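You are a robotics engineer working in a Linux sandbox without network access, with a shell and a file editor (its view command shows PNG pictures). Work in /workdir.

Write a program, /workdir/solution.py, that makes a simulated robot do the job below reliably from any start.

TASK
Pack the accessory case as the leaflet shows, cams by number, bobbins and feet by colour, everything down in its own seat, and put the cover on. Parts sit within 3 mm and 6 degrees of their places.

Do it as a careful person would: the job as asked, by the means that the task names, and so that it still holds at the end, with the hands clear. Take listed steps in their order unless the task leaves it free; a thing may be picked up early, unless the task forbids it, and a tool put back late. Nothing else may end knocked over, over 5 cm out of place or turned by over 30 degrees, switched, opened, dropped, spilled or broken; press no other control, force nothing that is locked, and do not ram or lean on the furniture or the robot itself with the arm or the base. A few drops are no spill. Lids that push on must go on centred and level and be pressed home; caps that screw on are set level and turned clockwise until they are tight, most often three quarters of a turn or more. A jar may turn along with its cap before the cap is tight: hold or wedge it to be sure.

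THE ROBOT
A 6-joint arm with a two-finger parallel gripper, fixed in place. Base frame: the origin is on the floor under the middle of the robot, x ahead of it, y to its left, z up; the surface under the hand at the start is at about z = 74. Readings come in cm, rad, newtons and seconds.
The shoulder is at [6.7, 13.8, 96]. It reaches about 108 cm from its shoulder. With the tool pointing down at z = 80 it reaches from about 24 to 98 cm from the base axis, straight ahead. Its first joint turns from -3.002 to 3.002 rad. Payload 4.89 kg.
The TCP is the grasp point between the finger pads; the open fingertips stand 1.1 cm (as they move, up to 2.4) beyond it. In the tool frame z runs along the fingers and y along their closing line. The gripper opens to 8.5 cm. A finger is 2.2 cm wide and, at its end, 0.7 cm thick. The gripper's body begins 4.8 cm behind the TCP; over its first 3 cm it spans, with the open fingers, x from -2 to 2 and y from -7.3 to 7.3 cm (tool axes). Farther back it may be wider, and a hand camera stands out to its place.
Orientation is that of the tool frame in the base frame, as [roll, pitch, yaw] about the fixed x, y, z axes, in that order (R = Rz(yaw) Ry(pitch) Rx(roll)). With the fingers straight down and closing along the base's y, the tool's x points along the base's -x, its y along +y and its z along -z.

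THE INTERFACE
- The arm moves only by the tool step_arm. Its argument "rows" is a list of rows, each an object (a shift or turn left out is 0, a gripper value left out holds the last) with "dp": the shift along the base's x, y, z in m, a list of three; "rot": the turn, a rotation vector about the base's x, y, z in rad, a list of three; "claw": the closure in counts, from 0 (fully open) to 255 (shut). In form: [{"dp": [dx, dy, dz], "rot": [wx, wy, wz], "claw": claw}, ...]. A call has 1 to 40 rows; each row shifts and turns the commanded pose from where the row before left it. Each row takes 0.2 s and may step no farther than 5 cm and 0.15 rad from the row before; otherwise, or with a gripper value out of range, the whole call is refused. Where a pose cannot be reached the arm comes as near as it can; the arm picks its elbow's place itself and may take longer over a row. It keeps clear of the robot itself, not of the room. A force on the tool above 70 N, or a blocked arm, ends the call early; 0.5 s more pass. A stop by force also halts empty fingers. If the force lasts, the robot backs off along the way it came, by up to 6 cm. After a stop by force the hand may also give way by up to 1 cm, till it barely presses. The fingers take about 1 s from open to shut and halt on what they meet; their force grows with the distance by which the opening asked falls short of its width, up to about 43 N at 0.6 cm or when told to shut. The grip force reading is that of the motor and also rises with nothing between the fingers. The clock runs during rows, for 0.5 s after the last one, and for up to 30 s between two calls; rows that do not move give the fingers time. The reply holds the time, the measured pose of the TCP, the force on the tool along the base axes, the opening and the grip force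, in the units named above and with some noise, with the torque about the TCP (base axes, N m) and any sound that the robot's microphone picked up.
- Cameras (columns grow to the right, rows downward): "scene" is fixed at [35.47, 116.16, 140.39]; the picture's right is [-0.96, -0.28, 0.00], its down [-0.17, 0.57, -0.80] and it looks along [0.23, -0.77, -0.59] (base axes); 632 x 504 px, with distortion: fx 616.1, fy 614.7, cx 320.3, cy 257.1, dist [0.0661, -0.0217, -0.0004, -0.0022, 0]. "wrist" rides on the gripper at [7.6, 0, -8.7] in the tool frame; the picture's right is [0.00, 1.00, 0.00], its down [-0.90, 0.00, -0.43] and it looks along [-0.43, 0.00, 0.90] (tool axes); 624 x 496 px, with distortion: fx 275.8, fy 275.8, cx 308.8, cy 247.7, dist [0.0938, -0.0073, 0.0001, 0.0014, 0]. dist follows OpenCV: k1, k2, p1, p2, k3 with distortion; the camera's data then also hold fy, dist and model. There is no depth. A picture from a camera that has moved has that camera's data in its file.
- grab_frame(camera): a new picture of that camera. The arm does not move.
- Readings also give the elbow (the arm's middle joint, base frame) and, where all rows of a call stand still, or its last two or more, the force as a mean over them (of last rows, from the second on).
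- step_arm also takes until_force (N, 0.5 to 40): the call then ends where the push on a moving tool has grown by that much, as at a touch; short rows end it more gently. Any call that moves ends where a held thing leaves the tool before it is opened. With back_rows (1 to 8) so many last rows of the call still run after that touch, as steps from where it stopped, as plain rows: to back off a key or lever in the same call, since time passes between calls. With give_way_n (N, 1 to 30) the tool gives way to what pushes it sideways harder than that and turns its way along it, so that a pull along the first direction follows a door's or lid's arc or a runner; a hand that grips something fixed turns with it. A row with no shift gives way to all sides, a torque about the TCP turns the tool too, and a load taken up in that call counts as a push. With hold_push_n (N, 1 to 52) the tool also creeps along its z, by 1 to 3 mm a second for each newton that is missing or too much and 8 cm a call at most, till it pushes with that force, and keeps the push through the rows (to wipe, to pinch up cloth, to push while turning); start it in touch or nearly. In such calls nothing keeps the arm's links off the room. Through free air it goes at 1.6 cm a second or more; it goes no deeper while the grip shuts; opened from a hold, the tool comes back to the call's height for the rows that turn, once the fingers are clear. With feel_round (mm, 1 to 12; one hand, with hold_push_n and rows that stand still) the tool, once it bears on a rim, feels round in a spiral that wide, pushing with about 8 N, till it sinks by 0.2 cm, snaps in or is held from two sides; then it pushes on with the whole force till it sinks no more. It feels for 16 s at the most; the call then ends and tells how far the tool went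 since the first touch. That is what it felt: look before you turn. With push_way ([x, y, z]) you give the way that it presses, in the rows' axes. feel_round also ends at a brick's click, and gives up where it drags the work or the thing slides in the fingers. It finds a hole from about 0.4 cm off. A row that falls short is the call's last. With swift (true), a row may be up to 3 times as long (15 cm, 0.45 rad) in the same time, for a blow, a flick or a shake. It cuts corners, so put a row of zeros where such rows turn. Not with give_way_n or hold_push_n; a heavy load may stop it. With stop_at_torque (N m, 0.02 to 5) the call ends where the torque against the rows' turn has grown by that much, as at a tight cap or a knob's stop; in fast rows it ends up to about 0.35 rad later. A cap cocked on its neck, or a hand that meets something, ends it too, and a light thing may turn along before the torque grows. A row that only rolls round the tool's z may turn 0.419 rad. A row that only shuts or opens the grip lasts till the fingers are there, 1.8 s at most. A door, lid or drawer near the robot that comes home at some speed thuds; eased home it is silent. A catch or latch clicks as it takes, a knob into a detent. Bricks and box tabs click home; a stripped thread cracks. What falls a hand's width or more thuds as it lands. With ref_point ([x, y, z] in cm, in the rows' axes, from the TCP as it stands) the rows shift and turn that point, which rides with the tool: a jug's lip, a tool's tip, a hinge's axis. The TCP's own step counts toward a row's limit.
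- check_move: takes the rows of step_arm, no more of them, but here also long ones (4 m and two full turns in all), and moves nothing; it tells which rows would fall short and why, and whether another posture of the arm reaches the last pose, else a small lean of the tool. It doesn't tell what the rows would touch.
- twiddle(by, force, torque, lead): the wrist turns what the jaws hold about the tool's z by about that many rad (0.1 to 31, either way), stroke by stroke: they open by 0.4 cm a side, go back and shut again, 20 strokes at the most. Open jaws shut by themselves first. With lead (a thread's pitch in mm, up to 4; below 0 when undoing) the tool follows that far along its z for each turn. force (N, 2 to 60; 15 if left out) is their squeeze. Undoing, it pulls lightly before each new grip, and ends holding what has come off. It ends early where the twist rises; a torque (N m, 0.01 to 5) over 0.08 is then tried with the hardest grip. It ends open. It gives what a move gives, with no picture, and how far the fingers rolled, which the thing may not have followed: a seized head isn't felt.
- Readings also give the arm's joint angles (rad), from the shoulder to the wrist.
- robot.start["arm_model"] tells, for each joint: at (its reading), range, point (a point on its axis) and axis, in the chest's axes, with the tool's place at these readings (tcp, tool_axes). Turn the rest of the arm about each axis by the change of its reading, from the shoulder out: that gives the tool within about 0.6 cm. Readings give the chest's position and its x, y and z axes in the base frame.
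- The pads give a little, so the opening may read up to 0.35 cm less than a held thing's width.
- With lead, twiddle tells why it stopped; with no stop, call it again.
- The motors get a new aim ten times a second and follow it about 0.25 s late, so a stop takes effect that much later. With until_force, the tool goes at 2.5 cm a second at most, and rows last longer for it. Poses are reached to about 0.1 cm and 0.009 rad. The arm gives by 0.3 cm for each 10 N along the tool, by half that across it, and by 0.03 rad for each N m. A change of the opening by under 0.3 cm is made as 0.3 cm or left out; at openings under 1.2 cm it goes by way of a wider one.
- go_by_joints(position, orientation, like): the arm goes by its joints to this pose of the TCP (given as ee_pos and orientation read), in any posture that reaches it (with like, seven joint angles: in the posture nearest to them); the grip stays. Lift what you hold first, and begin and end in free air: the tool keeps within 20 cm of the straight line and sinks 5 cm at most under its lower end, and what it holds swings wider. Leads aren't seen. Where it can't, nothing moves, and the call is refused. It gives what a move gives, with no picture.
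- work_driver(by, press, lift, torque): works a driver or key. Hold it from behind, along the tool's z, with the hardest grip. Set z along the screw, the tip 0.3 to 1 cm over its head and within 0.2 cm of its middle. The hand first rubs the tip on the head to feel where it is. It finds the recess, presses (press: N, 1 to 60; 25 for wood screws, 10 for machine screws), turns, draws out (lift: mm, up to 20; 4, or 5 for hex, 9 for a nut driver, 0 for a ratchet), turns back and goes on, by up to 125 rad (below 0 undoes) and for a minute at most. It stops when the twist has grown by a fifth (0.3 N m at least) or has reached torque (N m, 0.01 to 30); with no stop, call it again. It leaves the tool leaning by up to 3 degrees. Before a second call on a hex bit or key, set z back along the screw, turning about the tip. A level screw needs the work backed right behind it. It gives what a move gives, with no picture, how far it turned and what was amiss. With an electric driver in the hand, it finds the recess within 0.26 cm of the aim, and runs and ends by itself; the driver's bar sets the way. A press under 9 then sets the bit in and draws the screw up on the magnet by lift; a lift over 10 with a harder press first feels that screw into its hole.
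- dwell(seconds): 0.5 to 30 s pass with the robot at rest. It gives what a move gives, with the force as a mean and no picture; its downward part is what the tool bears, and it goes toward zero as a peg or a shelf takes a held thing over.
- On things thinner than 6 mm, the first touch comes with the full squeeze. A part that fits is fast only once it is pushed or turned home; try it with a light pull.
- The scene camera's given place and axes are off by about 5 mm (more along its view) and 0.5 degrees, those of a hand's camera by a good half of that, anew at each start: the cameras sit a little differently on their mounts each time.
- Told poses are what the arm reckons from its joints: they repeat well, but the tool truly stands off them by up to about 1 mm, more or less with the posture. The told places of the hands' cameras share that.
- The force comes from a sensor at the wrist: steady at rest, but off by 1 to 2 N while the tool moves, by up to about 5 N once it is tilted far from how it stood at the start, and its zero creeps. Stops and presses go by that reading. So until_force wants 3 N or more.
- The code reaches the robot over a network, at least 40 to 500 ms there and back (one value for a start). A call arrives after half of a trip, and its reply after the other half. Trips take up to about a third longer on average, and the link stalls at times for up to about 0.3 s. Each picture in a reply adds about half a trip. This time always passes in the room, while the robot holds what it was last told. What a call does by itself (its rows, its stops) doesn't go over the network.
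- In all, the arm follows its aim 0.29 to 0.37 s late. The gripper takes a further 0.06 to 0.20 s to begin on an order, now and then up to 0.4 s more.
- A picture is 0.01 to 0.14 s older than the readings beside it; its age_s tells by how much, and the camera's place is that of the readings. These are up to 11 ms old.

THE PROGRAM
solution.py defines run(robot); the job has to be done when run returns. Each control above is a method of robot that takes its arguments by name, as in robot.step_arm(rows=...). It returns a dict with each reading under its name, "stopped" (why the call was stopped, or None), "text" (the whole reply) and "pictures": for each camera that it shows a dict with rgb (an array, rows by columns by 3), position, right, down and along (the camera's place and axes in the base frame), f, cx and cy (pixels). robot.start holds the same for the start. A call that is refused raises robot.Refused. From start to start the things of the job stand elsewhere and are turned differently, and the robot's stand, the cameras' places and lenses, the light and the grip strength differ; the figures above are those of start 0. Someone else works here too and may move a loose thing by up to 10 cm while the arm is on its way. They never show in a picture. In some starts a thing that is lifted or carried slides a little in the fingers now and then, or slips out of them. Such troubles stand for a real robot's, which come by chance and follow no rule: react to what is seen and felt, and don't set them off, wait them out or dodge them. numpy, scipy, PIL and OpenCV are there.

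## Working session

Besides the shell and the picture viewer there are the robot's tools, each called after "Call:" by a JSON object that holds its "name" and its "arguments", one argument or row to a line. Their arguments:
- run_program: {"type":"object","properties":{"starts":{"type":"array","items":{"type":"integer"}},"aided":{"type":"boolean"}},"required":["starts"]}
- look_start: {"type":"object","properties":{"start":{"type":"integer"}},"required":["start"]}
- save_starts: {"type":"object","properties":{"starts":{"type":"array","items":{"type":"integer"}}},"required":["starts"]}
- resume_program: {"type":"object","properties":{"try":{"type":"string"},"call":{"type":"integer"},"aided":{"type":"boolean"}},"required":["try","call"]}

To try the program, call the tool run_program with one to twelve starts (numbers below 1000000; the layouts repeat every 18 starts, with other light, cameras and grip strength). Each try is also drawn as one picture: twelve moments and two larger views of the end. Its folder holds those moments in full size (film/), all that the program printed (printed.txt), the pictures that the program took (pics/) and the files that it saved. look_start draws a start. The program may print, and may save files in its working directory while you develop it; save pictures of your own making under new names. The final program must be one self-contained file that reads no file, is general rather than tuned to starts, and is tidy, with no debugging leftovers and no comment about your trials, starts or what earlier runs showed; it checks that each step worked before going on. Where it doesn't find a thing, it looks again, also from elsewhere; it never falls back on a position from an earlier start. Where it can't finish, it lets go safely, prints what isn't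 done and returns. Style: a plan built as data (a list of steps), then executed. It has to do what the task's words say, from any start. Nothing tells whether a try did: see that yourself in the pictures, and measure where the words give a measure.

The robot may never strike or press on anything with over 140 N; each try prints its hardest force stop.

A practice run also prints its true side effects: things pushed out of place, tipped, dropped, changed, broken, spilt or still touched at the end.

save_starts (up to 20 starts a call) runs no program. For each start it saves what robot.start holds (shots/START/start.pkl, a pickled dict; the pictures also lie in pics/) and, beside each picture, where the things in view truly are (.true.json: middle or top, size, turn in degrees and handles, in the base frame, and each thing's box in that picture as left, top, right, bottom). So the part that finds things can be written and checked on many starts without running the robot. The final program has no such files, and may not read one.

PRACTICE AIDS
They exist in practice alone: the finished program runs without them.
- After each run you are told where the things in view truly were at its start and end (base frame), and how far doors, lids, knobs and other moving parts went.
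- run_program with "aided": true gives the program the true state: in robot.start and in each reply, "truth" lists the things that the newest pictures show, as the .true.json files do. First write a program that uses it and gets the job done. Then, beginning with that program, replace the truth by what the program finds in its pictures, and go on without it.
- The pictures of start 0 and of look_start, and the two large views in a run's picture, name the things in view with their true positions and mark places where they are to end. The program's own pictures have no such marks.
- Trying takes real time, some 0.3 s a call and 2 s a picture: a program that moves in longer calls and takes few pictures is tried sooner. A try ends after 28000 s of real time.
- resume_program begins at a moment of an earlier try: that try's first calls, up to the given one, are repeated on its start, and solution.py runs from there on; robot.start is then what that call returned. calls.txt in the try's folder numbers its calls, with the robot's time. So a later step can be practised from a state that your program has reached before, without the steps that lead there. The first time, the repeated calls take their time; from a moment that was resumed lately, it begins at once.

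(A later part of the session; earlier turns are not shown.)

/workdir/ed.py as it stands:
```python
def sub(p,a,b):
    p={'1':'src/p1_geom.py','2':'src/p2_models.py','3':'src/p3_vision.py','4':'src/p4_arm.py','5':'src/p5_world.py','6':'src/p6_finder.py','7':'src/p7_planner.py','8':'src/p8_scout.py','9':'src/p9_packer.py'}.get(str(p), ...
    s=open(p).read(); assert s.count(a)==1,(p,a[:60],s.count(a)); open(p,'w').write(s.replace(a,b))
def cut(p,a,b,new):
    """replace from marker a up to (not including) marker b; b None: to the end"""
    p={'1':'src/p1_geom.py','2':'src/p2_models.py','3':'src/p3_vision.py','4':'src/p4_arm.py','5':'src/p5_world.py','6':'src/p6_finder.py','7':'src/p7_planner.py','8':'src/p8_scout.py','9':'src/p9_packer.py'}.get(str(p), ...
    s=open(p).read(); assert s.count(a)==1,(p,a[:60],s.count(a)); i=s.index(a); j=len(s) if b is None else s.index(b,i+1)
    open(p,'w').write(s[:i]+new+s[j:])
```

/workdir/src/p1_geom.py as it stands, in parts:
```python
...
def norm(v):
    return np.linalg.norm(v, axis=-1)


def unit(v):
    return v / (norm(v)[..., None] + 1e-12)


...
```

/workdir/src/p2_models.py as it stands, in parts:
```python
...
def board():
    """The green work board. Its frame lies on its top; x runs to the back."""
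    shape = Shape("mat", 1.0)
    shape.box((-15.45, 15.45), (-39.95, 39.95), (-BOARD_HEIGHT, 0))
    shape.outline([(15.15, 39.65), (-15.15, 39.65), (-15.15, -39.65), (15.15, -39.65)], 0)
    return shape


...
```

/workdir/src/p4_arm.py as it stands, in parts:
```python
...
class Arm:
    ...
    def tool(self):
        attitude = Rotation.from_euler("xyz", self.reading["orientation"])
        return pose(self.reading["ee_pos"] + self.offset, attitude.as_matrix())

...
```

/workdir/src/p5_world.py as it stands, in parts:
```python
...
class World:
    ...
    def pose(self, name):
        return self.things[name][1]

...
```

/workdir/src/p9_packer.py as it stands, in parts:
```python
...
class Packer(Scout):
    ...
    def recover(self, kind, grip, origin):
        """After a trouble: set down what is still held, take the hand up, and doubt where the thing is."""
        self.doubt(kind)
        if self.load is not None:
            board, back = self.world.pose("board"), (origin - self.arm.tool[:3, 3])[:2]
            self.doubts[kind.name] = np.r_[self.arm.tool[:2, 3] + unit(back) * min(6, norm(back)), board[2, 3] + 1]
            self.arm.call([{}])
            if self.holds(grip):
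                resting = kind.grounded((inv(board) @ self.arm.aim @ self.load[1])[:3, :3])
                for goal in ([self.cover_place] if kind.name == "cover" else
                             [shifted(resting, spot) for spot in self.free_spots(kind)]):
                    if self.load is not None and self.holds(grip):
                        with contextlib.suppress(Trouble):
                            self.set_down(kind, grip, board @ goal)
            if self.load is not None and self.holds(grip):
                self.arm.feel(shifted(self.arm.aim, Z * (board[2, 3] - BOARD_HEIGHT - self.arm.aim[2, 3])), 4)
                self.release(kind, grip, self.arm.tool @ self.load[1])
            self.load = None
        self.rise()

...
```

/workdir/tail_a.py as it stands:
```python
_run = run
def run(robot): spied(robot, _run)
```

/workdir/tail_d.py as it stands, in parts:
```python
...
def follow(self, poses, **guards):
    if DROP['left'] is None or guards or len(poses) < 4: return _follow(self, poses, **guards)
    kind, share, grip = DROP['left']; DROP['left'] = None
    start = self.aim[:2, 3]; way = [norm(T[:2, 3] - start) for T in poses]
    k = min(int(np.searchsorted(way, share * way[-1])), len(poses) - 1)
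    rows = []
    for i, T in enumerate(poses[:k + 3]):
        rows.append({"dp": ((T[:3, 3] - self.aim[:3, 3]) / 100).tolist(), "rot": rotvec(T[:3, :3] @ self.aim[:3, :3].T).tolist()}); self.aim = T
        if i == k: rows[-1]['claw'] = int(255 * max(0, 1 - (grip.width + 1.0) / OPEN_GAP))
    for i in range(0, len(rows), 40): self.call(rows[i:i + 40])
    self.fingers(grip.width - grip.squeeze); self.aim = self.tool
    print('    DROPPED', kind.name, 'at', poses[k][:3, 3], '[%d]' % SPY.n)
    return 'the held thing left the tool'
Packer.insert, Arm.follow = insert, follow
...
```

```bash
cd /workdir && for d in runs/027_*; do echo $d $(grep -v "^ \|^#" $d/trace.txt | grep -v "left the tool\|^calls\|case is packed" | sed 's/^\(.*\): /\1:/' | sort | uniq -c | tr '\n' ';'); done | cut -c1-300; grep -n "pack needle tube" -A70 runs/027_start201/trace.txt | grep -v "search\|big tray" | cut -c1-190 | head -44;  grep -n "pack cam 4" -A50 runs/027_start206/trace.txt | grep -v "search\|big tray" | cut -c1-190 | head -30; grep -n "brass foot: it has slipped" -B8 -A8 runs/027_start206/trace.txt | cut -c1-190
```

```text
runs/027_start192
runs/027_start193 1 white foot:the fingers did not get it;
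runs/027_start194 1 Could not check the parts: not in its seat:grey foot; 1 Could not pack the grey foot:it would not go to its seat; 1 Not done:grey foot, cover; 1 grey foot:the fingers did not get it; 12 grey foot:there is no free way;
runs/027_start195
runs/027_start196 1 Could not check the parts: not in its seat:cam 2; 1 Could not pack the cam 2:it is not to be found; 1 Not done:cam 2, cover;
runs/027_start197
runs/027_start199 1 brass foot:the fingers did not get it;
runs/027_start200 1 reel:it is not where it was;
runs/027_start201 1 needle tube:the fingers did not get it; 1 needle tube:the fingers did not keep it;
runs/027_start204
runs/027_start206 1 brass foot:it has slipped in the fingers; 1 cam 3:the fingers did not get it; 2 cam 4:the hand met something on its way down;
runs/027_start208 1 reel:it is not where it was;
263:# pack needle tube t808 [403]
264-    plan needle tube onto tray open 2.88 w 1.5 grip [0.   0.   1.58] lean 0/0 skew 0 [403 0.1s]
265-    track needle tube 0.75 moved [-0.04  0.03] 0.0 [406 0.0s]
266-    fingers asked 0.98 gap 1.44 force 19 F [ 0.2 -0.2  1.2] [409 0.0s]
267-    track needle tube 0.71 moved [-0.05  0.03] -0.0 [410 0.0s]
268-    DROPPED needle tube at [70.81 31.36 88.5 ] [413]
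269-needle tube: the held thing left the tool
271-    inspect needle tube [71.83 27.09 76.33] 0.68 [72.12 25.26 77.63] yaw -179.5 tilt 88 TRUE [72.0, 25.2, 77.5] y0 t90 [420 2.4s]
272-    plan needle tube onto board ROUGH open 2.86 w 1.5 grip [-0.   -0.    1.96] lean 0/0 skew 0 [420 0.6s]
273-    fingers asked 0.95 gap 1.40 force 18 F [ 0.7 -0.2  1. ] [426 0.0s]
274-    feel stop -0.09 short, F [ 1.1 -0.4  0.3] M [ 0.06  0.14 -0.01] [427 0.0s]
275-needle tube: the fingers did not keep it
278-    inspect needle tube [72.1  27.76 76.33] 0.64 [72.28 25.34 77.63] yaw -179.6 tilt 88 TRUE [72.1, 25.3, 77.5] y-1 t90 [434 5.2s]
279-    plan brush onto board open 6.65 w 6.0 grip [0.9  0.   1.87] lean 60/20 skew 0 [434 21.3s]
280-    big cover 0.35 n120 moved [ 0.04  0.01 -0.  ] 0.09 [437]
281-    track brush 0.66 moved [-0.    0.06] -0.2 [437 0.0s]
282-    fingers asked 5.00 gap 6.00 force 27 F [-0.3  0.3 -0.9] [440 0.0s]
283-    track brush 0.68 moved [0.06 0.08] -0.0 [441 0.0s]
284-    feel stop 0.35 short, F [0.7 0.  0.3] M [ 0.01  0.06 -0.05] [446 0.0s]
286-    inspect brush [87.06 15.14 76.24] 0.79 [87.07 15.23 76.04] yaw 1.0 tilt 90 TRUE [87.0, 15.1, 75.9] y1 t90 [453 1.2s]
287-    confirm needle tube False [459 0.0s]
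289-    inspect needle tube [72.28 25.34 77.63] 0.67 [72.27 25.34 77.63] yaw -179.8 tilt 89 TRUE [72.1, 25.3, 77.5] y-1 t90 [459 1.7s]
290-    plan needle tube onto board ROUGH open 6.51 w 5.1 grip [ 0.   -0.    1.66] lean 0/0 skew 0 [459 0.7s]
291-      call 465 1 {} t982 [72.38 25.47 80.65] F [1.  0.  0.9] M [ 0.02  0.15 -0.02] gap 0.96 0.1 stopped in row 1: the held thing left the tool; the commanded pose is now the measured one
292-needle tube: the fingers did not get it
293-    confirm needle tube False [474 0.0s]
295-    inspect needle tube [72.27 25.34 77.63] 0.71 [72.2  24.72 77.56] yaw 175.8 tilt 89 TRUE [72.1, 24.6, 77.5] y-4 t90 [474 1.8s]
296-    plan needle tube onto board ROUGH open 2.91 w 1.5 grip [-0.    0.    1.74] lean 17/0 skew 0 [474 0.5s]
297-    fingers asked 0.95 gap 1.44 force 18 F [-0.1  0.   0.9] [480 0.0s]
298-    feel stop 0.38 short, F [0.8 0.6 1. ] M [-0.1   0.09 -0.02] [484 0.0s]
300-    inspect needle tube [87.08  9.14 76.64] 0.85 [87.44  9.05 76.06] yaw 74.9 tilt 90 TRUE [87.3, 9.0, 75.9] y-106 t90 [494 0.8s]
301-    plan needle tube onto board open 2.88 w 1.5 grip [-0.6   0.    2.03] lean 45/40 skew 0 [494 0.3s]
302-    track needle tube 0.80 moved [0.01 0.01] 0.0 [497 0.0s]
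303-    fingers asked 0.98 gap 1.44 force 17 F [-1.1  0.8 -1. ] [500 0.0s]
304-    track needle tube 0.76 moved [-0.04 -0.03] 0.0 [501 0.0s]
305-    feel stop 0.58 short, F [1.7 0.7 2.3] M [-0.21  0.15  0.16] [504 0.0s]
307-    inspect needle tube [87.08  5.14 77.88] 0.82 [87.06  5.04 77.83] yaw 0.0 tilt 0 TRUE [86.9, 4.9, 77.7] y133 t0 [515 0.6s]
308-    plan needle tube onto tray open 2.88 w 1.5 grip [0.   0.   1.58] lean 0/0 skew 0 [515 0.1s]
309-    track needle tube 0.77 moved [0.02 0.01] 0.0 [518 0.0s]
310-    fingers asked 0.98 gap 1.44 force 18 F [0.3 0.7 0.6] [521 0.0s]
311-    track needle tube 0.77 moved [-0.03  0.03] 0.0 [522 0.0s]
312-    follow_load  still 0.78 n100 drop 0.78 (-0.00) free 0.78 [-0.  0.] [525 0.1s]
314-    lower short -0.01 miss [ 0.03 -0.02] F [-0.1 -0.2  6.4] [531 0.0s]
316-    track needle tube 0.70 moved [ 0.04 -0.04] -0.0 [535 0.0s]
71:# pack cam 4 t214 [93]
72-    plan cam 4 onto tray open 4.70 w 3.3 grip [0.   0.   2.04] lean 0/0 skew 0 [93 0.1s]
73-    track cam 4 0.67 moved [ 0.07 -0.  ] -0.4 [96 0.0s]
74-    fingers asked 2.30 gap 3.29 force 34 F [ 0.2 -0.3  0.7] [99 0.0s]
75-    track cam 4 0.79 moved [0.   0.02] -0.0 [100 0.0s]
76-    DROPPED cam 4 at [62.98 33.7  84.26] [103]
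77-cam 4: the held thing left the tool
80-    inspect cam 4 [60.69 29.65 76.25] 0.57 [61.17 31.72 78.05] yaw -89.4 tilt 37 TRUE [61.2, 31.7, 78.0] y-89 t37 [110 4.7s]
81-    plan cam 4 onto board open 3.95 w 3.3 grip [ 0.3  -0.    2.19] lean 22/10 skew 0 [110 1.0s]
82-    track cam 4 0.88 moved [-0.08 -0.04] -0.3 [115 0.0s]
83-    feel stop 0.90 short, F [2.1 0.4 0.4] M [-0.14 -0.12  0.03] [117 0.0s]
84-cam 4: the hand met something on its way down
85-    confirm cam 4 False [123 0.0s]
88-    inspect cam 4 [61.09 31.68 78.05] 0.59 [61.16 31.71 78.05] yaw -89.5 tilt 38 TRUE [61.2, 31.7, 78.0] y-89 t37 [123 2.7s]
89-    plan cam 4 onto board open 3.95 w 3.3 grip [-0.3   0.    2.04] lean 9/10 skew 0 [123 0.7s]
90-    track cam 4 0.80 moved [-0.01  0.02] 0.4 [126 0.0s]
91-    feel stop 1.30 short, F [0.2 0.1 0.7] M [-0.05  0.02  0.03] [128 0.0s]
92-cam 4: the hand met something on its way down
93-    confirm cam 4 False [134 0.0s]
96-    inspect cam 4 [61.15 31.73 78.05] 0.59 [61.16 31.71 78.05] yaw -89.4 tilt 38 TRUE [61.2, 31.7, 78.0] y-89 t37 [134 2.9s]
97-    plan cam 4 onto board ROUGH open 3.87 w 3.2 grip [-0.   -0.    1.98] lean 0/0 skew 0 [134 0.7s]
98-    fingers asked -0.20 gap 3.29 force 38 F [0.  0.2 0.7] [140 0.0s]
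99-    feel stop 0.29 short, F [-0.3  0.1  0.8] M [-0.03 -0.07  0.01] [143 0.0s]
101-    inspect cam 4 [71.8  15.99 76.5 ] 0.87 [71.38 15.62 75.65] yaw -91.8 tilt 0 TRUE [71.5, 15.6, 75.6] y-92 t0 [151 0.7s]
102-    plan cam 4 onto tray open 4.70 w 3.3 grip [0.   0.   2.04] lean 0/0 skew 0 [151 0.1s]
103-    track cam 4 0.87 moved [ 0.05 -0.01] -0.4 [154 0.0s]
104-    fingers asked 2.30 gap 3.29 force 32 F [ 0.2 -0.6  0.9] [157 0.0s]
105-    track cam 4 0.78 moved [-0.02  0.03] 0.0 [158 0.0s]
106-    follow_load  still 0.79 n97 drop 0.81 (0.02) free 0.81 [0.01 0.01] [161 0.1s]
108-    lower short 0.03 miss [ 0.01 -0.03] F [-1.2 -0.8  6.9] [165 0.0s]
216-    plan brass foot onto tray open 2.30 w 0.9 grip [0.   0.   1.58] lean 0/0 skew 0 [330 0.0s]
217-    track brass foot 0.86 moved [0.01 0.  ] 0.9 [333 0.0s]
218-    fingers asked -0.10 gap 0.89 force 40 F [-0.5 -0.1  0.3] [336 0.0s]
219-    track brass foot 0.77 moved [-0.04 -0.03] -0.0 [337 0.0s]
220-    follow_load  still 0.71 n46 drop 0.71 (-0.00) free 0.72 [0.06 0.06] [340 0.1s]
221-    big tray 0.72 n954 moved [ 0.01 -0.    0.  ] 0.02 [340]
222-    feel stop 0.56 short, F [-0.1  0.6  0.3] M [-0.1  -0.02  0.01] [342 0.0s]
223-    lower short 1.36 miss [-0.    0.01] F [-0.1  0.6  0.3] [342 0.0s]
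224:brass foot: it has slipped in the fingers
225-    search brass foot 0.15 [52.86 47.22 75.84] yaw -7.9 tilt 134  [351 1.2s]
226-    search brass foot 0.10 [52.36 47.36 77.12] yaw 8.5 tilt 70 anyhow [351 4.8s]
227-    inspect brass foot [54.48 50.16 76.25] False TRUE [55.2, 44.4, 78.0] y-90 t0 [351 6.9s]
228-    search brass foot 0.25 [62.18 32.66 77.53] yaw 15.5 tilt 107  [359 2.8s]
229-    search brass foot 0.18 [60.86 30.18 79.47] yaw -105.5 tilt 64 anyhow [359 13.5s]
230-    inspect brass foot [61.27 32.07 77.49] False TRUE [55.2, 44.4, 78.0] y-90 t0 [359 17.2s]
231-    search brass foot 0.00   [365 0.6s]
232-    search brass foot 0.00  anyhow [365 2.9s]
```

```bash
cd /workdir && for d in runs/027_* runs/026_*; do echo $d $(grep "plan.* onto tray" $d/trace.txt | grep -v "lean 0/0" | sed 's/ *plan[_a-z]* \(.*\) onto.*lean \([0-9/]*\).*/\1 \2;/' ); done; sed -n 232,262p runs/027_start206/trace.txt | cut -c1-170
```

```text
runs/027_start192 reel 15/15; oiler 15/15; cover 30/30;
runs/027_start193 reel 30/30; cover 30/30;
runs/027_start194 cam 2 1/0; cam 4 1/0;
runs/027_start195 cover 30/30;
runs/027_start196
runs/027_start197 brush 15/15;
runs/027_start199 black bobbin 1/0; brass foot 15/15;
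runs/027_start200 orange bobbin 2/0;
runs/027_start201 cam 3 1/0; pink bobbin 3/0; grey foot 15/15; brush 15/15; cover 30/30;
runs/027_start204 brass foot 2/0; brush 15/15; cover 30/30;
runs/027_start206
runs/027_start208 reel 15/15; cover 30/30;
runs/026_start180 cover 15/15;
runs/026_start181 needle tube 15/15;
runs/026_start182 cam 4 30/30;
runs/026_start183 grey foot 15/15; grey foot 15/15; brush 15/15;
runs/026_start184 grey foot 15/15; needle tube 1/0;
runs/026_start185 cover 15/15;
runs/026_start186 brush 15/15; cover 30/30;
runs/026_start187 cover 15/15;
runs/026_start188 cam 3 29/30;
runs/026_start189 grey foot 30/30; cover 15/15;
runs/026_start190 grey foot 1/0; reel 15/15; cover 30/30;
runs/026_start191 reel 2/0;
    search brass foot 0.00  anyhow [365 2.9s]
    inspect brass foot [22.35 55.21 74.69] False TRUE [55.2, 44.4, 78.0] y-90 t0 [365 3.5s]
    search brass foot 0.35 [55.59 44.47 77.43] yaw -71.6 tilt 124  [371 1.2s]
    search brass foot 0.31 [55.51 43.47 78.03] yaw 37.1 tilt 99 anyhow [371 5.0s]
    inspect brass foot [55.19 44.28 78.05] 0.51 [55.09 44.36 77.91] yaw -90.6 tilt 2 TRUE [55.2, 44.4, 78.0] y-90 t0 [371 7.3s]
    took brass foot 214 s
# pack white foot t852 [371]
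    plan white foot onto tray open 2.30 w 0.9 grip [0.   0.   1.58] lean 0/0 skew 0 [371 0.0s]
    track white foot 0.87 moved [ 0.02 -0.04] -0.3 [374 0.0s]
    fingers asked -0.10 gap 0.89 force 38 F [-0.2 -0.3  0.1] [377 0.0s]
    track white foot 0.78 moved [0.01 0.06] -0.0 [378 0.0s]
    follow_load  still 0.65 n104 drop 0.65 (-0.00) free 0.65 [-0.03 -0.02] [381 0.1s]
    big tray 0.81 n917 moved [-0.04  0.05 -0.  ] 0.00 [381]
    feel stop 0.23 short, F [-0.7 -0.5  0.5] M [ 0.06 -0.09  0.01] [389 0.0s]
    lower short -0.02 miss [-0.   -0.01] F [-0.7 -0.5  0.5] [389 0.0s]
    big tray 0.81 n898 moved [ 0.02 -0.01  0.  ] -0.03 [393]
    track white foot 0.76 moved [-0.02  0.01] 0.1 [393 0.0s]
    shows_through 0.60 [393 0.0s]
    confirm white foot True [393 0.0s]
    took white foot 54 s
# pack brush t907 [393]
    plan brush onto board open 7.40 w 6.0 grip [0.6  0.   1.87] lean 30/30 skew 0 [393 0.1s]
    track brush 0.71 moved [0.01 0.05] 0.0 [396 0.0s]
    fingers asked 5.00 gap 6.00 force 36 F [ 0.1 -1.7  0.5] [399 0.0s]
    track brush 0.67 moved [-0.08 -0.  ] 0.0 [400 0.0s]
    feel stop 0.61 short, F [0.5 0.2 0.2] M [-0.01  0.07  0.01] [403 0.0s]
    search brush 0.65 [53.53 55.55 75.95] yaw -15.6 tilt 0  [412 0.9s]
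    inspect brush [53.79 55.99 76.26] 0.72 [53.53 55.55 75.95] yaw -15.6 tilt 0 TRUE [53.6, 55.5, 75.9] y-15 t0 [412 1.1s]
    plan brush onto tray open 2.40 w 1.0 grip [0.   0.   2.33] lean 0/0 skew 0 [412 0.1s]
    track brush 0.82 moved [ 0.01 -0.03] 0.7 [415 0.0s]
    fingers asked 0.00 gap 1.00 force 39 F [-0.2  0.   0.5] [418 0.0s]
```

```bash
cd /workdir && cat > e1.py <<'EOF'
from ed import *
sub(9,'''            board, back = self.world.pose("board"), (origin - self.arm.tool[:3, 3])[:2]
            self.doubts[kind.name] = np.r_[self.arm.tool[:2, 3] + unit(back) * min(6, norm(back)), board[2, 3] + 1]
''','''            board, back = self.world.pose("board"), (origin - self.arm.tool[:3, 3])[:2]
            overrun = min(6, norm(back)) if self.arm.reading["stopped"] else 0
            self.doubts[kind.name] = np.r_[self.arm.tool[:2, 3] + unit(back) * overrun, board[2, 3] + 1]
''')
sub('/workdir/tail_d.py',"    return 'the held thing left the tool'","    self.reading['stopped'] = 'the held thing left the tool'\n    return 'the held thing left the tool'")
EOF
python e1.py; sed -i 's/^SEED, WHERE, FALLS = .*/SEED, WHERE, FALLS = 3, (0.2, 1.0), (2, 2)/' tail_d.py && ./mk tail_log.py tail_z.py tail_d.py tail_a.py; df -h /workdir | tail -1
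```

```text
/dev/vda        252G  5.7G   76G   7% /
```

Call:
{"name": "run_program", "arguments": {
  "starts": [216,217,220,221,223,225,227,228,229,230,232,233],
  "aided": true
}}

```text
start 216: the program ran to its end; ended at 1130 s after 552 calls; force stops 0; side effects: none; picture: runs/028_start216/film.png
truly, at the start (base frame, cm): stitch cam middle [71.0, 15.5, 76.2], turned -90.0 degrees; stitch cam middle [64.5, 22.5, 76.2], turned -90.0 degrees; stitch cam middle [64.5, 8.5, 76.2], turned -90.0 degrees; stitch cam middle [58.0, 15.5, 76.2], turned -90.0 degrees; stitch cam middle [71.0, 22.5, 76.2], turned -90.0 degrees; wound bobbin middle [58.0, 8.5, 76.2], turned -90.0 degrees; wound bobbin middle [58.0, 22.5, 76.2], turned -90.0 degrees; wound bobbin middle [71.0, 8.5, 76.2], turned -90.0 degrees; wound bobbin middle [64.5, 15.5, 76.2], turned -90.0 degrees; zigzag foot middle [53.1, 52.1, 75.2], turned 3.0 degrees; roller foot middle [61.0, 59.5, 76.4], turned 90.0 degrees; glide foot middle [50.4, 26.9, 75.2], turned 120.0 degrees; waxed thread reel middle [78.3, 36.9, 77.3], turned 149.0 degrees; oiler middle [82.1, 12.0, 77.8], turned 130.0 degrees; needle tube middle [83.7, 2.8, 77.7], turned 132.0 degrees; race brush middle [59.5, 73.5, 75.9], turned 0.0 degrees
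truly, at the end (base frame, cm): accessory case cover middle [64.5, 39.1, 80.8], turned -90.0 degrees; blue shorts middle [64.6, -14.5, 77.1], its own corners (two of the hem, then the upper outer ends) [[63.4, -20.2, 74.5], [63.8, -9.2, 74.5], [66.6, -10.5, 77.3], [68.7, -10.6, 74.5]], the middle of its top edge [62.6, -5.3, 77.8], 25% lying open; grey mending basket middle [66.0, -14.4, 77.0], turned -90.0 degrees
cam 3: the held thing left the tool
cam 3: the fingers did not get it
cam 4: the held thing left the tool
brush: the held thing left the tool
brush: the fingers did not keep it
reel: the held thing left the tool
The case is packed and its cover is on.
calls 552 pics 122 cpu 87

start 217: the program ran to its end; ended at 1596 s after 746 calls; force stops 0; side effects: none; picture: runs/028_start217/film.png
truly, at the start (base frame, cm): stitch cam middle [81.0, -4.5, 76.2], turned -90.0 degrees; stitch cam middle [74.5, 2.5, 76.2], turned -90.0 degrees; stitch cam middle [74.5, -11.5, 76.2], turned -90.0 degrees; stitch cam middle [68.0, -4.5, 76.2], turned -90.0 degrees; stitch cam middle [81.0, 2.5, 76.2], turned -90.0 degrees; wound bobbin middle [68.0, -11.5, 76.2], turned -90.0 degrees; wound bobbin middle [68.0, 2.5, 76.2], turned -90.0 degrees; wound bobbin middle [81.0, -11.5, 76.2], turned -90.0 degrees; wound bobbin middle [74.5, -4.5, 76.2], turned -90.0 degrees; zigzag foot middle [61.8, 25.8, 74.6], turned 122.0 degrees; roller foot middle [66.4, 46.9, 76.4], turned 87.0 degrees; glide foot middle [61.6, 31.0, 75.2], turned -48.0 degrees; waxed thread reel middle [92.4, -0.4, 77.3], turned 41.0 degrees; oiler middle [86.3, -4.7, 77.8], turned 150.0 degrees; needle tube middle [95.4, -13.9, 77.7], turned -11.0 degrees; race brush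 middle [70.7, 44.2, 75.9], turned -93.0 degrees
truly, at the end (base frame, cm): accessory case cover middle [74.4, 19.1, 80.8], turned -95.0 degrees; accessory case base middle [74.4, 19.1, 77.7], turned -95.0 degrees; accessory case board middle [80.0, 19.0, 75.2], turned -90.0 degrees
teal bobbin: the held thing left the tool
orange bobbin: the held thing left the tool
orange bobbin: it does not come free
reel: the held thing left the tool
needle tube: the held thing left the tool
oiler: stopped in row 11: the held thing left the tool; the commanded pose is now the measured one
The case is packed and its cover is on.
calls 746 pics 169 cpu 216

start 220: the program ran to its end; ended at 1108 s after 538 calls; force stops 0; side effects: none; picture: runs/028_start220/film.png
truly, at the start (base frame, cm): stitch cam middle [71.0, 10.5, 76.2], turned -90.0 degrees; stitch cam middle [64.5, 17.5, 76.2], turned -90.0 degrees; stitch cam middle [64.5, 3.5, 76.2], turned -90.0 degrees; stitch cam middle [58.0, 10.5, 76.2], turned -90.0 degrees; stitch cam middle [71.0, 17.5, 76.2], turned -90.0 degrees; wound bobbin middle [58.0, 3.5, 76.2], turned -90.0 degrees; wound bobbin middle [58.0, 17.5, 76.2], turned -90.0 degrees; wound bobbin middle [71.0, 3.5, 76.2], turned -90.0 degrees; wound bobbin middle [64.5, 10.5, 76.2], turned -90.0 degrees; zigzag foot middle [61.5, 63.4, 76.4], turned 134.0 degrees; roller foot middle [54.7, 40.7, 76.4], turned 29.0 degrees; glide foot middle [51.9, 29.9, 75.2], turned 110.0 degrees; waxed thread reel middle [75.8, 39.1, 77.3], turned 40.0 degrees; oiler middle [88.4, 9.4, 75.2], turned -88.0 degrees; needle tube middle [69.0, -3.7, 77.7], turned 101.0 degrees; race brush middle [56.9, 68.3, 75.9], turned 171.0 degrees
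truly, at the end (base frame, cm): accessory case cover middle [64.5, 33.9, 80.8], turned -90.0 degrees; accessory case base middle [64.5, 34.0, 77.7], turned -90.0 degrees; accessory case board middle [70.0, 34.0, 75.2], turned -90.0 degrees
cam 3: the held thing left the tool
pink bobbin: the held thing left the tool
white foot: the held thing left the tool
reel: the held thing left the tool
The case is packed and its cover is on.
calls 538 pics 121 cpu 81

start 221: the program ran to its end; ended at 1271 s after 553 calls; force stops 0; side effects: none; picture: runs/028_start221/film.png
truly, at the start (base frame, cm): stitch cam middle [71.0, 15.5, 76.2], turned -90.0 degrees; stitch cam middle [64.5, 22.5, 76.2], turned -90.0 degrees; stitch cam middle [64.5, 8.5, 76.2], turned -90.0 degrees; stitch cam middle [58.0, 15.5, 76.2], turned -90.0 degrees; stitch cam middle [71.0, 22.5, 76.2], turned -90.0 degrees; wound bobbin middle [58.0, 8.5, 76.2], turned -90.0 degrees; wound bobbin middle [58.0, 22.5, 76.2], turned -90.0 degrees; wound bobbin middle [71.0, 8.5, 76.2], turned -90.0 degrees; wound bobbin middle [64.5, 15.5, 76.2], turned -90.0 degrees; zigzag foot middle [51.6, 53.9, 75.2], turned -70.0 degrees; roller foot middle [56.2, 69.4, 76.4], turned 89.0 degrees; glide foot middle [50.1, 34.6, 75.2], turned 41.0 degrees; waxed thread reel middle [78.7, 25.6, 77.3], turned 113.0 degrees; oiler middle [82.3, 7.1, 77.8], turned 159.0 degrees; needle tube middle [83.0, 12.5, 77.7], turned -154.0 degrees; race brush middle [57.5, 59.2, 75.9], turned 24.0 degrees
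truly, at the end (base frame, cm): accessory case cover middle [64.5, 39.1, 80.8], turned -90.0 degrees; accessory case base middle [64.5, 39.0, 77.7], turned -90.0 degrees; accessory case board middle [70.0, 39.0, 75.2], turned -90.0 degrees
cam 3: the held thing left the tool
teal bobbin: the held thing left the tool
white foot: the held thing left the tool
brush: the held thing left the tool
The case is packed and its cover is on.
calls 553 pics 124 cpu 83

start 223: the program ran to its end; ended at 1572 s after 717 calls; force stops 0; side effects: none; picture: runs/028_start223/film.png
truly, at the start (base frame, cm): stitch cam middle [76.0, 10.5, 76.2], turned -90.0 degrees; stitch cam middle [69.5, 17.5, 76.2], turned -90.0 degrees; stitch cam middle [69.5, 3.5, 76.2], turned -90.0 degrees; stitch cam middle [63.0, 10.5, 76.2], turned -90.0 degrees; stitch cam middle [76.0, 17.5, 76.2], turned -90.0 degrees; wound bobbin middle [63.0, 3.5, 76.2], turned -90.0 degrees; wound bobbin middle [63.0, 17.5, 76.2], turned -90.0 degrees; wound bobbin middle [76.0, 3.5, 76.2], turned -90.0 degrees; wound bobbin middle [69.5, 10.5, 76.2], turned -90.0 degrees; zigzag foot middle [56.4, 27.3, 75.5], turned 101.0 degrees; roller foot middle [63.3, 48.3, 76.4], turned -3.0 degrees; glide foot middle [56.6, 50.9, 75.2], turned 165.0 degrees; waxed thread reel middle [84.7, 30.1, 77.3], turned 58.0 degrees; oiler middle [85.7, 3.4, 77.8], turned -54.0 degrees; needle tube middle [79.4, 0.5, 77.7], turned 58.0 degrees; race brush middle [62.1, 68.0, 75.9], turned 72.0 degrees
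truly, at the end (base frame, cm): accessory case cover middle [69.5, 34.0, 80.8], turned -90.0 degrees; accessory case base middle [69.5, 34.0, 77.7], turned -90.0 degrees; accessory case board middle [75.0, 34.0, 75.2], turned -90.0 degrees
cam 4: the held thing left the tool
pink bobbin: the held thing left the tool
grey foot: the held thing left the tool
grey foot: the fingers did not get it
reel: the held thing left the tool
needle tube: stopped in row 10: the held thing left the tool; the commanded pose is now the measured one
The case is packed and its cover is on.
calls 717 pics 163 cpu 138

start 225: the program ran to its end; ended at 1134 s after 499 calls; force stops 0; side effects: none; picture: runs/028_start225/film.png
truly, at the start (base frame, cm): stitch cam middle [76.0, 5.5, 76.2], turned -90.0 degrees; stitch cam middle [69.5, 12.5, 76.2], turned -90.0 degrees; stitch cam middle [69.5, -1.5, 76.2], turned -90.0 degrees; stitch cam middle [63.0, 5.5, 76.2], turned -90.0 degrees; stitch cam middle [76.0, 12.5, 76.2], turned -90.0 degrees; wound bobbin middle [63.0, -1.5, 76.2], turned -90.0 degrees; wound bobbin middle [63.0, 12.5, 76.2], turned -90.0 degrees; wound bobbin middle [76.0, -1.5, 76.2], turned -90.0 degrees; wound bobbin middle [69.5, 5.5, 76.2], turned -90.0 degrees; zigzag foot middle [66.3, 50.1, 76.4], turned -54.0 degrees; roller foot middle [63.4, 57.4, 76.4], turned -90.0 degrees; glide foot middle [57.4, 34.5, 75.2], turned -99.0 degrees; waxed thread reel middle [87.3, 19.4, 77.3], turned -126.0 degrees; oiler middle [89.8, -2.0, 77.8], turned -14.0 degrees; needle tube middle [85.2, 5.6, 77.7], turned -92.0 degrees; race brush middle [63.5, 63.2, 75.9], turned 56.0 degrees
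truly, at the end (base frame, cm): accessory case cover middle [69.5, 29.0, 80.8], turned -90.0 degrees; blue shorts middle [69.6, -24.5, 77.1], its own corners (two of the hem, then the upper outer ends) [[68.4, -30.2, 74.5], [68.8, -19.2, 74.5], [71.6, -20.5, 77.3], [73.7, -20.6, 74.5]], the middle of its top edge [67.6, -15.3, 77.8], 25% lying open; grey mending basket middle [71.0, -24.4, 77.0], turned -90.0 degrees; folded blue shorts middle [47.0, -42.2, 76.3], turned -90.0 degrees; folded blue shorts middle [45.6, -43.0, 74.7], turned -91.0 degrees
cam 4: the held thing left the tool
cam 5: the held thing left the tool
brass foot: the held thing left the tool
oiler: the held thing left the tool
oiler: the fingers did not get it
The case is packed and its cover is on.
calls 499 pics 109 cpu 67

start 227: the program ran to its end; ended at 1261 s after 609 calls; force stops 0; side effects: none; picture: runs/028_start227/film.png
truly, at the start (base frame, cm): stitch cam middle [81.0, 0.5, 76.2], turned -90.0 degrees; stitch cam middle [74.5, 7.5, 76.2], turned -90.0 degrees; stitch cam middle [74.5, -6.5, 76.2], turned -90.0 degrees; stitch cam middle [68.0, 0.5, 76.2], turned -90.0 degrees; stitch cam middle [81.0, 7.5, 76.2], turned -90.0 degrees; wound bobbin middle [68.0, -6.5, 76.2], turned -90.0 degrees; wound bobbin middle [68.0, 7.5, 76.2], turned -90.0 degrees; wound bobbin middle [81.0, -6.5, 76.2], turned -90.0 degrees; wound bobbin middle [74.5, 0.5, 76.2], turned -90.0 degrees; zigzag foot middle [60.8, 36.1, 75.2], turned 52.0 degrees; roller foot middle [70.7, 48.6, 76.4], turned 0.0 degrees; glide foot middle [63.4, 30.4, 75.2], turned -173.0 degrees; waxed thread reel middle [89.2, 32.8, 77.3], turned -77.0 degrees; oiler middle [77.6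, -13.8, 77.8], turned -40.0 degrees; needle tube middle [91.8, -2.0, 77.7], turned 34.0 degrees; race brush middle [69.7, 40.0, 75.9], turned -43.0 degrees
truly, at the end (base frame, cm): accessory case cover middle [74.5, 24.0, 80.8], turned -90.0 degrees; accessory case base middle [74.5, 24.0, 77.7], turned -90.0 degrees; accessory case board middle [80.0, 24.0, 75.2], turned -90.0 degrees
cam 2: the held thing left the tool
cam 2: the fingers did not get it
black bobbin: stopped in row 7: the held thing left the tool; the commanded pose is now the measured one
pink bobbin: the held thing left the tool
grey foot: the held thing left the tool
grey foot: stopped in row 19: the held thing left the tool; the commanded pose is now the measured one
oiler: the held thing left the tool
The case is packed and its cover is on.
calls 609 pics 137 cpu 112

start 228: the program ran to its end; ended at 1376 s after 648 calls; force stops 0; side effects: none; picture: runs/028_start228/film.png
truly, at the start (base frame, cm): stitch cam middle [86.0, 0.5, 76.2], turned -90.0 degrees; stitch cam middle [79.5, 7.5, 76.2], turned -90.0 degrees; stitch cam middle [79.5, -6.5, 76.2], turned -90.0 degrees; stitch cam middle [73.0, 0.5, 76.2], turned -90.0 degrees; stitch cam middle [86.0, 7.5, 76.2], turned -90.0 degrees; wound bobbin middle [73.0, -6.5, 76.2], turned -90.0 degrees; wound bobbin middle [73.0, 7.5, 76.2], turned -90.0 degrees; wound bobbin middle [86.0, -6.5, 76.2], turned -90.0 degrees; wound bobbin middle [79.5, 0.5, 76.2], turned -90.0 degrees; zigzag foot middle [76.3, 45.4, 76.4], turned 59.0 degrees; roller foot middle [73.1, 54.3, 76.4], turned -54.0 degrees; glide foot middle [66.6, 31.9, 75.2], turned -121.0 degrees; waxed thread reel middle [95.5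, 20.1, 77.3], turned -136.0 degrees; oiler middle [99.1, -1.6, 77.8], turned 107.0 degrees; needle tube middle [79.3, -11.5, 77.7], turned 94.0 degrees; race brush middle [71.3, 60.2, 75.9], turned -155.0 degrees
truly, at the end (base frame, cm): accessory case cover middle [79.5, 24.0, 80.8], turned -90.0 degrees
cam 2: the held thing left the tool
cam 5: the held thing left the tool
grey foot: the held thing left the tool
oiler: the held thing left the tool
oiler: it is not where it was
The case is packed and its cover is on.
calls 648 pics 146 cpu 125

start 229: the program ran to its end; ended at 1438 s after 583 calls; force stops 0; side effects: none; picture: runs/028_start229/film.png
truly, at the start (base frame, cm): stitch cam middle [86.0, 0.5, 76.2], turned -90.0 degrees; stitch cam middle [79.5, 7.5, 76.2], turned -90.0 degrees; stitch cam middle [79.5, -6.5, 76.2], turned -90.0 degrees; stitch cam middle [73.0, 0.5, 76.2], turned -90.0 degrees; stitch cam middle [86.0, 7.5, 76.2], turned -90.0 degrees; wound bobbin middle [73.0, -6.5, 76.2], turned -90.0 degrees; wound bobbin middle [73.0, 7.5, 76.2], turned -90.0 degrees; wound bobbin middle [86.0, -6.5, 76.2], turned -90.0 degrees; wound bobbin middle [79.5, 0.5, 76.2], turned -90.0 degrees; zigzag foot middle [76.5, 40.8, 76.4], turned 94.0 degrees; roller foot middle [73.4, 52.4, 76.4], turned -90.0 degrees; glide foot middle [64.6, 40.7, 75.2], turned 137.0 degrees; waxed thread reel middle [96.9, 36.7, 77.3], turned -54.0 degrees; oiler middle [90.8, -1.1, 77.8], turned -178.0 degrees; needle tube middle [96.4, -1.1, 77.7], turned -90.0 degrees; race brush middle [73.7, 60.6, 75.9], turned 13.0 degrees
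truly, at the end (base frame, cm): accessory case cover middle [79.5, 23.9, 80.8], turned -90.0 degrees
cam 3: the held thing left the tool
cam 4: the held thing left the tool
brass foot: the held thing left the tool
brass foot: there is no free way
white foot: the held thing left the tool
white foot: there is no free way
The case is packed and its cover is on.
calls 583 pics 132 cpu 105

start 230: the program ran to its end; ended at 1191 s after 662 calls; force stops 0; side effects: none; picture: runs/028_start230/film.png
truly, at the start (base frame, cm): stitch cam middle [81.0, 0.5, 76.2], turned -90.0 degrees; stitch cam middle [74.5, 7.5, 76.2], turned -90.0 degrees; stitch cam middle [74.5, -6.5, 76.2], turned -90.0 degrees; stitch cam middle [68.0, 0.5, 76.2], turned -90.0 degrees; stitch cam middle [81.0, 7.5, 76.2], turned -90.0 degrees; wound bobbin middle [68.0, -6.5, 76.2], turned -90.0 degrees; wound bobbin middle [68.0, 7.5, 76.2], turned -90.0 degrees; wound bobbin middle [81.0, -6.5, 76.2], turned -90.0 degrees; wound bobbin middle [74.5, 0.5, 76.2], turned -90.0 degrees; zigzag foot middle [67.2, 42.9, 76.4], turned -105.0 degrees; roller foot middle [68.2, 47.5, 76.4], turned -138.0 degrees; glide foot middle [66.8, 61.6, 76.4], turned 91.0 degrees; waxed thread reel middle [87.7, 17.4, 77.3], turned -49.0 degrees; oiler middle [88.5, -3.5, 77.8], turned -90.0 degrees; needle tube middle [90.9, 0.2, 77.7], turned 139.0 degrees; race brush middle [69.5, 58.5, 75.9], turned 0.0 degrees
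truly, at the end (base frame, cm): accessory case cover middle [74.7, 24.1, 80.8], turned -89.0 degrees; blue shorts middle [74.6, -29.5, 77.1], its own corners (two of the hem, then the upper outer ends) [[73.4, -35.2, 74.5], [73.8, -24.2, 74.5], [76.6, -25.5, 77.3], [78.7, -25.6, 74.5]], the middle of its top edge [72.6, -20.3, 77.8], 25% lying open; grey mending basket middle [76.0, -29.4, 77.0], turned -90.0 degrees; folded blue shorts middle [52.0, -47.2, 76.3], turned -90.0 degrees; folded blue shorts middle [50.6, -48.0, 74.7], turned -91.0 degrees
teal bobbin: the held thing left the tool
orange bobbin: the held thing left the tool
white foot: stopped in row 23: the held thing left the tool; the commanded pose is now the measured one
brush: it does not go into its seat
reel: the held thing left the tool
needle tube: the held thing left the tool
The case is packed and its cover is on.
calls 662 pics 136 cpu 80

start 232: the program ran to its end; ended at 1211 s after 607 calls; force stops 0; side effects: none; picture: runs/028_start232/film.png
truly, at the start (base frame, cm): stitch cam middle [71.0, -4.5, 76.2], turned -90.0 degrees; stitch cam middle [64.5, 2.5, 76.2], turned -90.0 degrees; stitch cam middle [64.5, -11.5, 76.2], turned -90.0 degrees; stitch cam middle [58.0, -4.5, 76.2], turned -90.0 degrees; stitch cam middle [71.0, 2.5, 76.2], turned -90.0 degrees; wound bobbin middle [58.0, -11.5, 76.2], turned -90.0 degrees; wound bobbin middle [58.0, 2.5, 76.2], turned -90.0 degrees; wound bobbin middle [71.0, -11.5, 76.2], turned -90.0 degrees; wound bobbin middle [64.5, -4.5, 76.2], turned -90.0 degrees; zigzag foot middle [51.6, 33.5, 75.2], turned -17.0 degrees; roller foot middle [60.2, 56.7, 76.4], turned -73.0 degrees; glide foot middle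 [49.8, 8.5, 75.2], turned -81.0 degrees; waxed thread reel middle [77.4, 3.0, 77.3], turned 83.0 degrees; oiler middle [72.6, -16.3, 77.8], turned 138.0 degrees; needle tube middle [64.5, -16.6, 77.7], turned -162.0 degrees; race brush middle [56.7, 49.9, 75.9], turned -121.0 degrees
truly, at the end (base frame, cm): accessory case cover middle [64.4, 19.0, 80.8], turned -90.0 degrees; blue shorts middle [64.6, -34.5, 77.1], its own corners (two of the hem, then the upper outer ends) [[63.4, -40.2, 74.5], [63.8, -29.2, 74.5], [66.6, -30.5, 77.3], [68.7, -30.6, 74.5]], the middle of its top edge [62.6, -25.3, 77.8], 25% lying open; grey mending basket middle [66.0, -34.4, 77.0], turned -90.0 degrees; folded blue shorts middle [42.0, -52.2, 76.3], turned -90.0 degrees; folded blue shorts middle [40.6, -53.0, 74.7], turned -91.0 degrees
cam 3: the held thing left the tool
black bobbin: the held thing left the tool
black bobbin: stopped in row 17: the held thing left the tool; the commanded pose is now the measured one
black bobbin: stopped in row 6: the held thing left the tool; the commanded pose is now the measured one
brush: the held thing left the tool
brush: stopped in row 17: the held thing left the tool; the commanded pose is now the measured one
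brush: stopped in row 3: the held thing left the tool; the commanded pose is now the measured one
reel: the held thing left the tool
reel: it is not where it was
The case is packed and its cover is on.
calls 607 pics 146 cpu 127

start 233: the program ran to its end; ended at 1170 s after 589 calls; force stops 0; side effects: none; picture: runs/028_start233/film.png
truly, at the start (base frame, cm): stitch cam middle [71.0, 0.5, 76.2], turned -90.0 degrees; stitch cam middle [64.5, 7.5, 76.2], turned -90.0 degrees; stitch cam middle [64.5, -6.5, 76.2], turned -90.0 degrees; stitch cam middle [58.0, 0.5, 76.2], turned -90.0 degrees; stitch cam middle [71.0, 7.5, 76.2], turned -90.0 degrees; wound bobbin middle [58.0, -6.5, 76.2], turned -90.0 degrees; wound bobbin middle [58.0, 7.5, 76.2], turned -90.0 degrees; wound bobbin middle [71.0, -6.5, 76.2], turned -90.0 degrees; wound bobbin middle [64.5, 0.5, 76.2], turned -90.0 degrees; zigzag foot middle [50.3, 39.3, 75.2], turned 83.0 degrees; roller foot middle [52.6, 21.5, 74.6], turned -13.0 degrees; glide foot middle [50.6, 25.6, 75.2], turned -119.0 degrees; waxed thread reel middle [81.2, 7.4, 77.3], turned -132.0 degrees; oiler middle [74.4, -12.3, 77.8], turned -100.0 degrees; needle tube middle [83.3, -17.0, 76.5], turned 29.0 degrees; race brush middle [59.9, 56.3, 75.9], turned 111.0 degrees
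truly, at the end (base frame, cm): accessory case cover middle [64.5, 24.0, 80.8], turned -90.0 degrees; accessory case base middle [64.5, 24.0, 77.7], turned -90.0 degrees; accessory case board middle [70.0, 24.0, 75.2], turned -90.0 degrees
cam 5: the held thing left the tool
pink bobbin: the held thing left the tool
white foot: the held thing left the tool
reel: the held thing left the tool
The case is packed and its cover is on.
calls 589 pics 131 cpu 81
```

```bash
cd /workdir; ls; cat mk; wc -l src/*.py tail_z.py; ls runs 2>/dev/null | tail -5; ls -d */ | head -50
```

```text
base.py
bench.pkl
cases.pkl
dev.py
e1.py
ed.py
final_candidate_1.py
found.pkl
lib.py
m2.py
m3.py
m_tray.py
measure.py
mk
pics
runs
sec
shots
solution.py
src
src_bak_2030
src_bak_2045
src_bak_2220
src_old1
src_old2
start0
t1.py
t_bench.py
t_blk.py
t_c.py
t_cases.py
t_chain.py
t_cov.py
t_dbg.py
t_ev.py
t_find.py
t_plan.py
t_plan2.py
t_rand.py
t_rough.py
t_route.py
t_show.py
t_slot.py
t_st.py
t_v.py
t_x.py
tail_a.py
tail_b.py
tail_c.py
tail_d.py
tail_e.py
tail_log.py
tail_z.py
tray5.pkl
truth.py
#!/bin/bash
cd /workdir && cat src/p*.py "$@" > solution.py && python -c "import solution" && (python -m pyflakes solution.py 2>/dev/null | head)
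   297 src/p1_geom.py
   279 src/p2_models.py
   213 src/p3_vision.py
   146 src/p4_arm.py
   157 src/p5_world.py
   378 src/p6_finder.py
   211 src/p7_planner.py
   283 src/p8_scout.py
   292 src/p9_packer.py
    34 tail_z.py
  2290 total
028_start228
028_start229
028_start230
028_start232
028_start233
pics/
runs/
shots/
src/
src_bak_2030/
src_bak_2045/
src_bak_2220/
src_old1/
src_old2/
start0/
```

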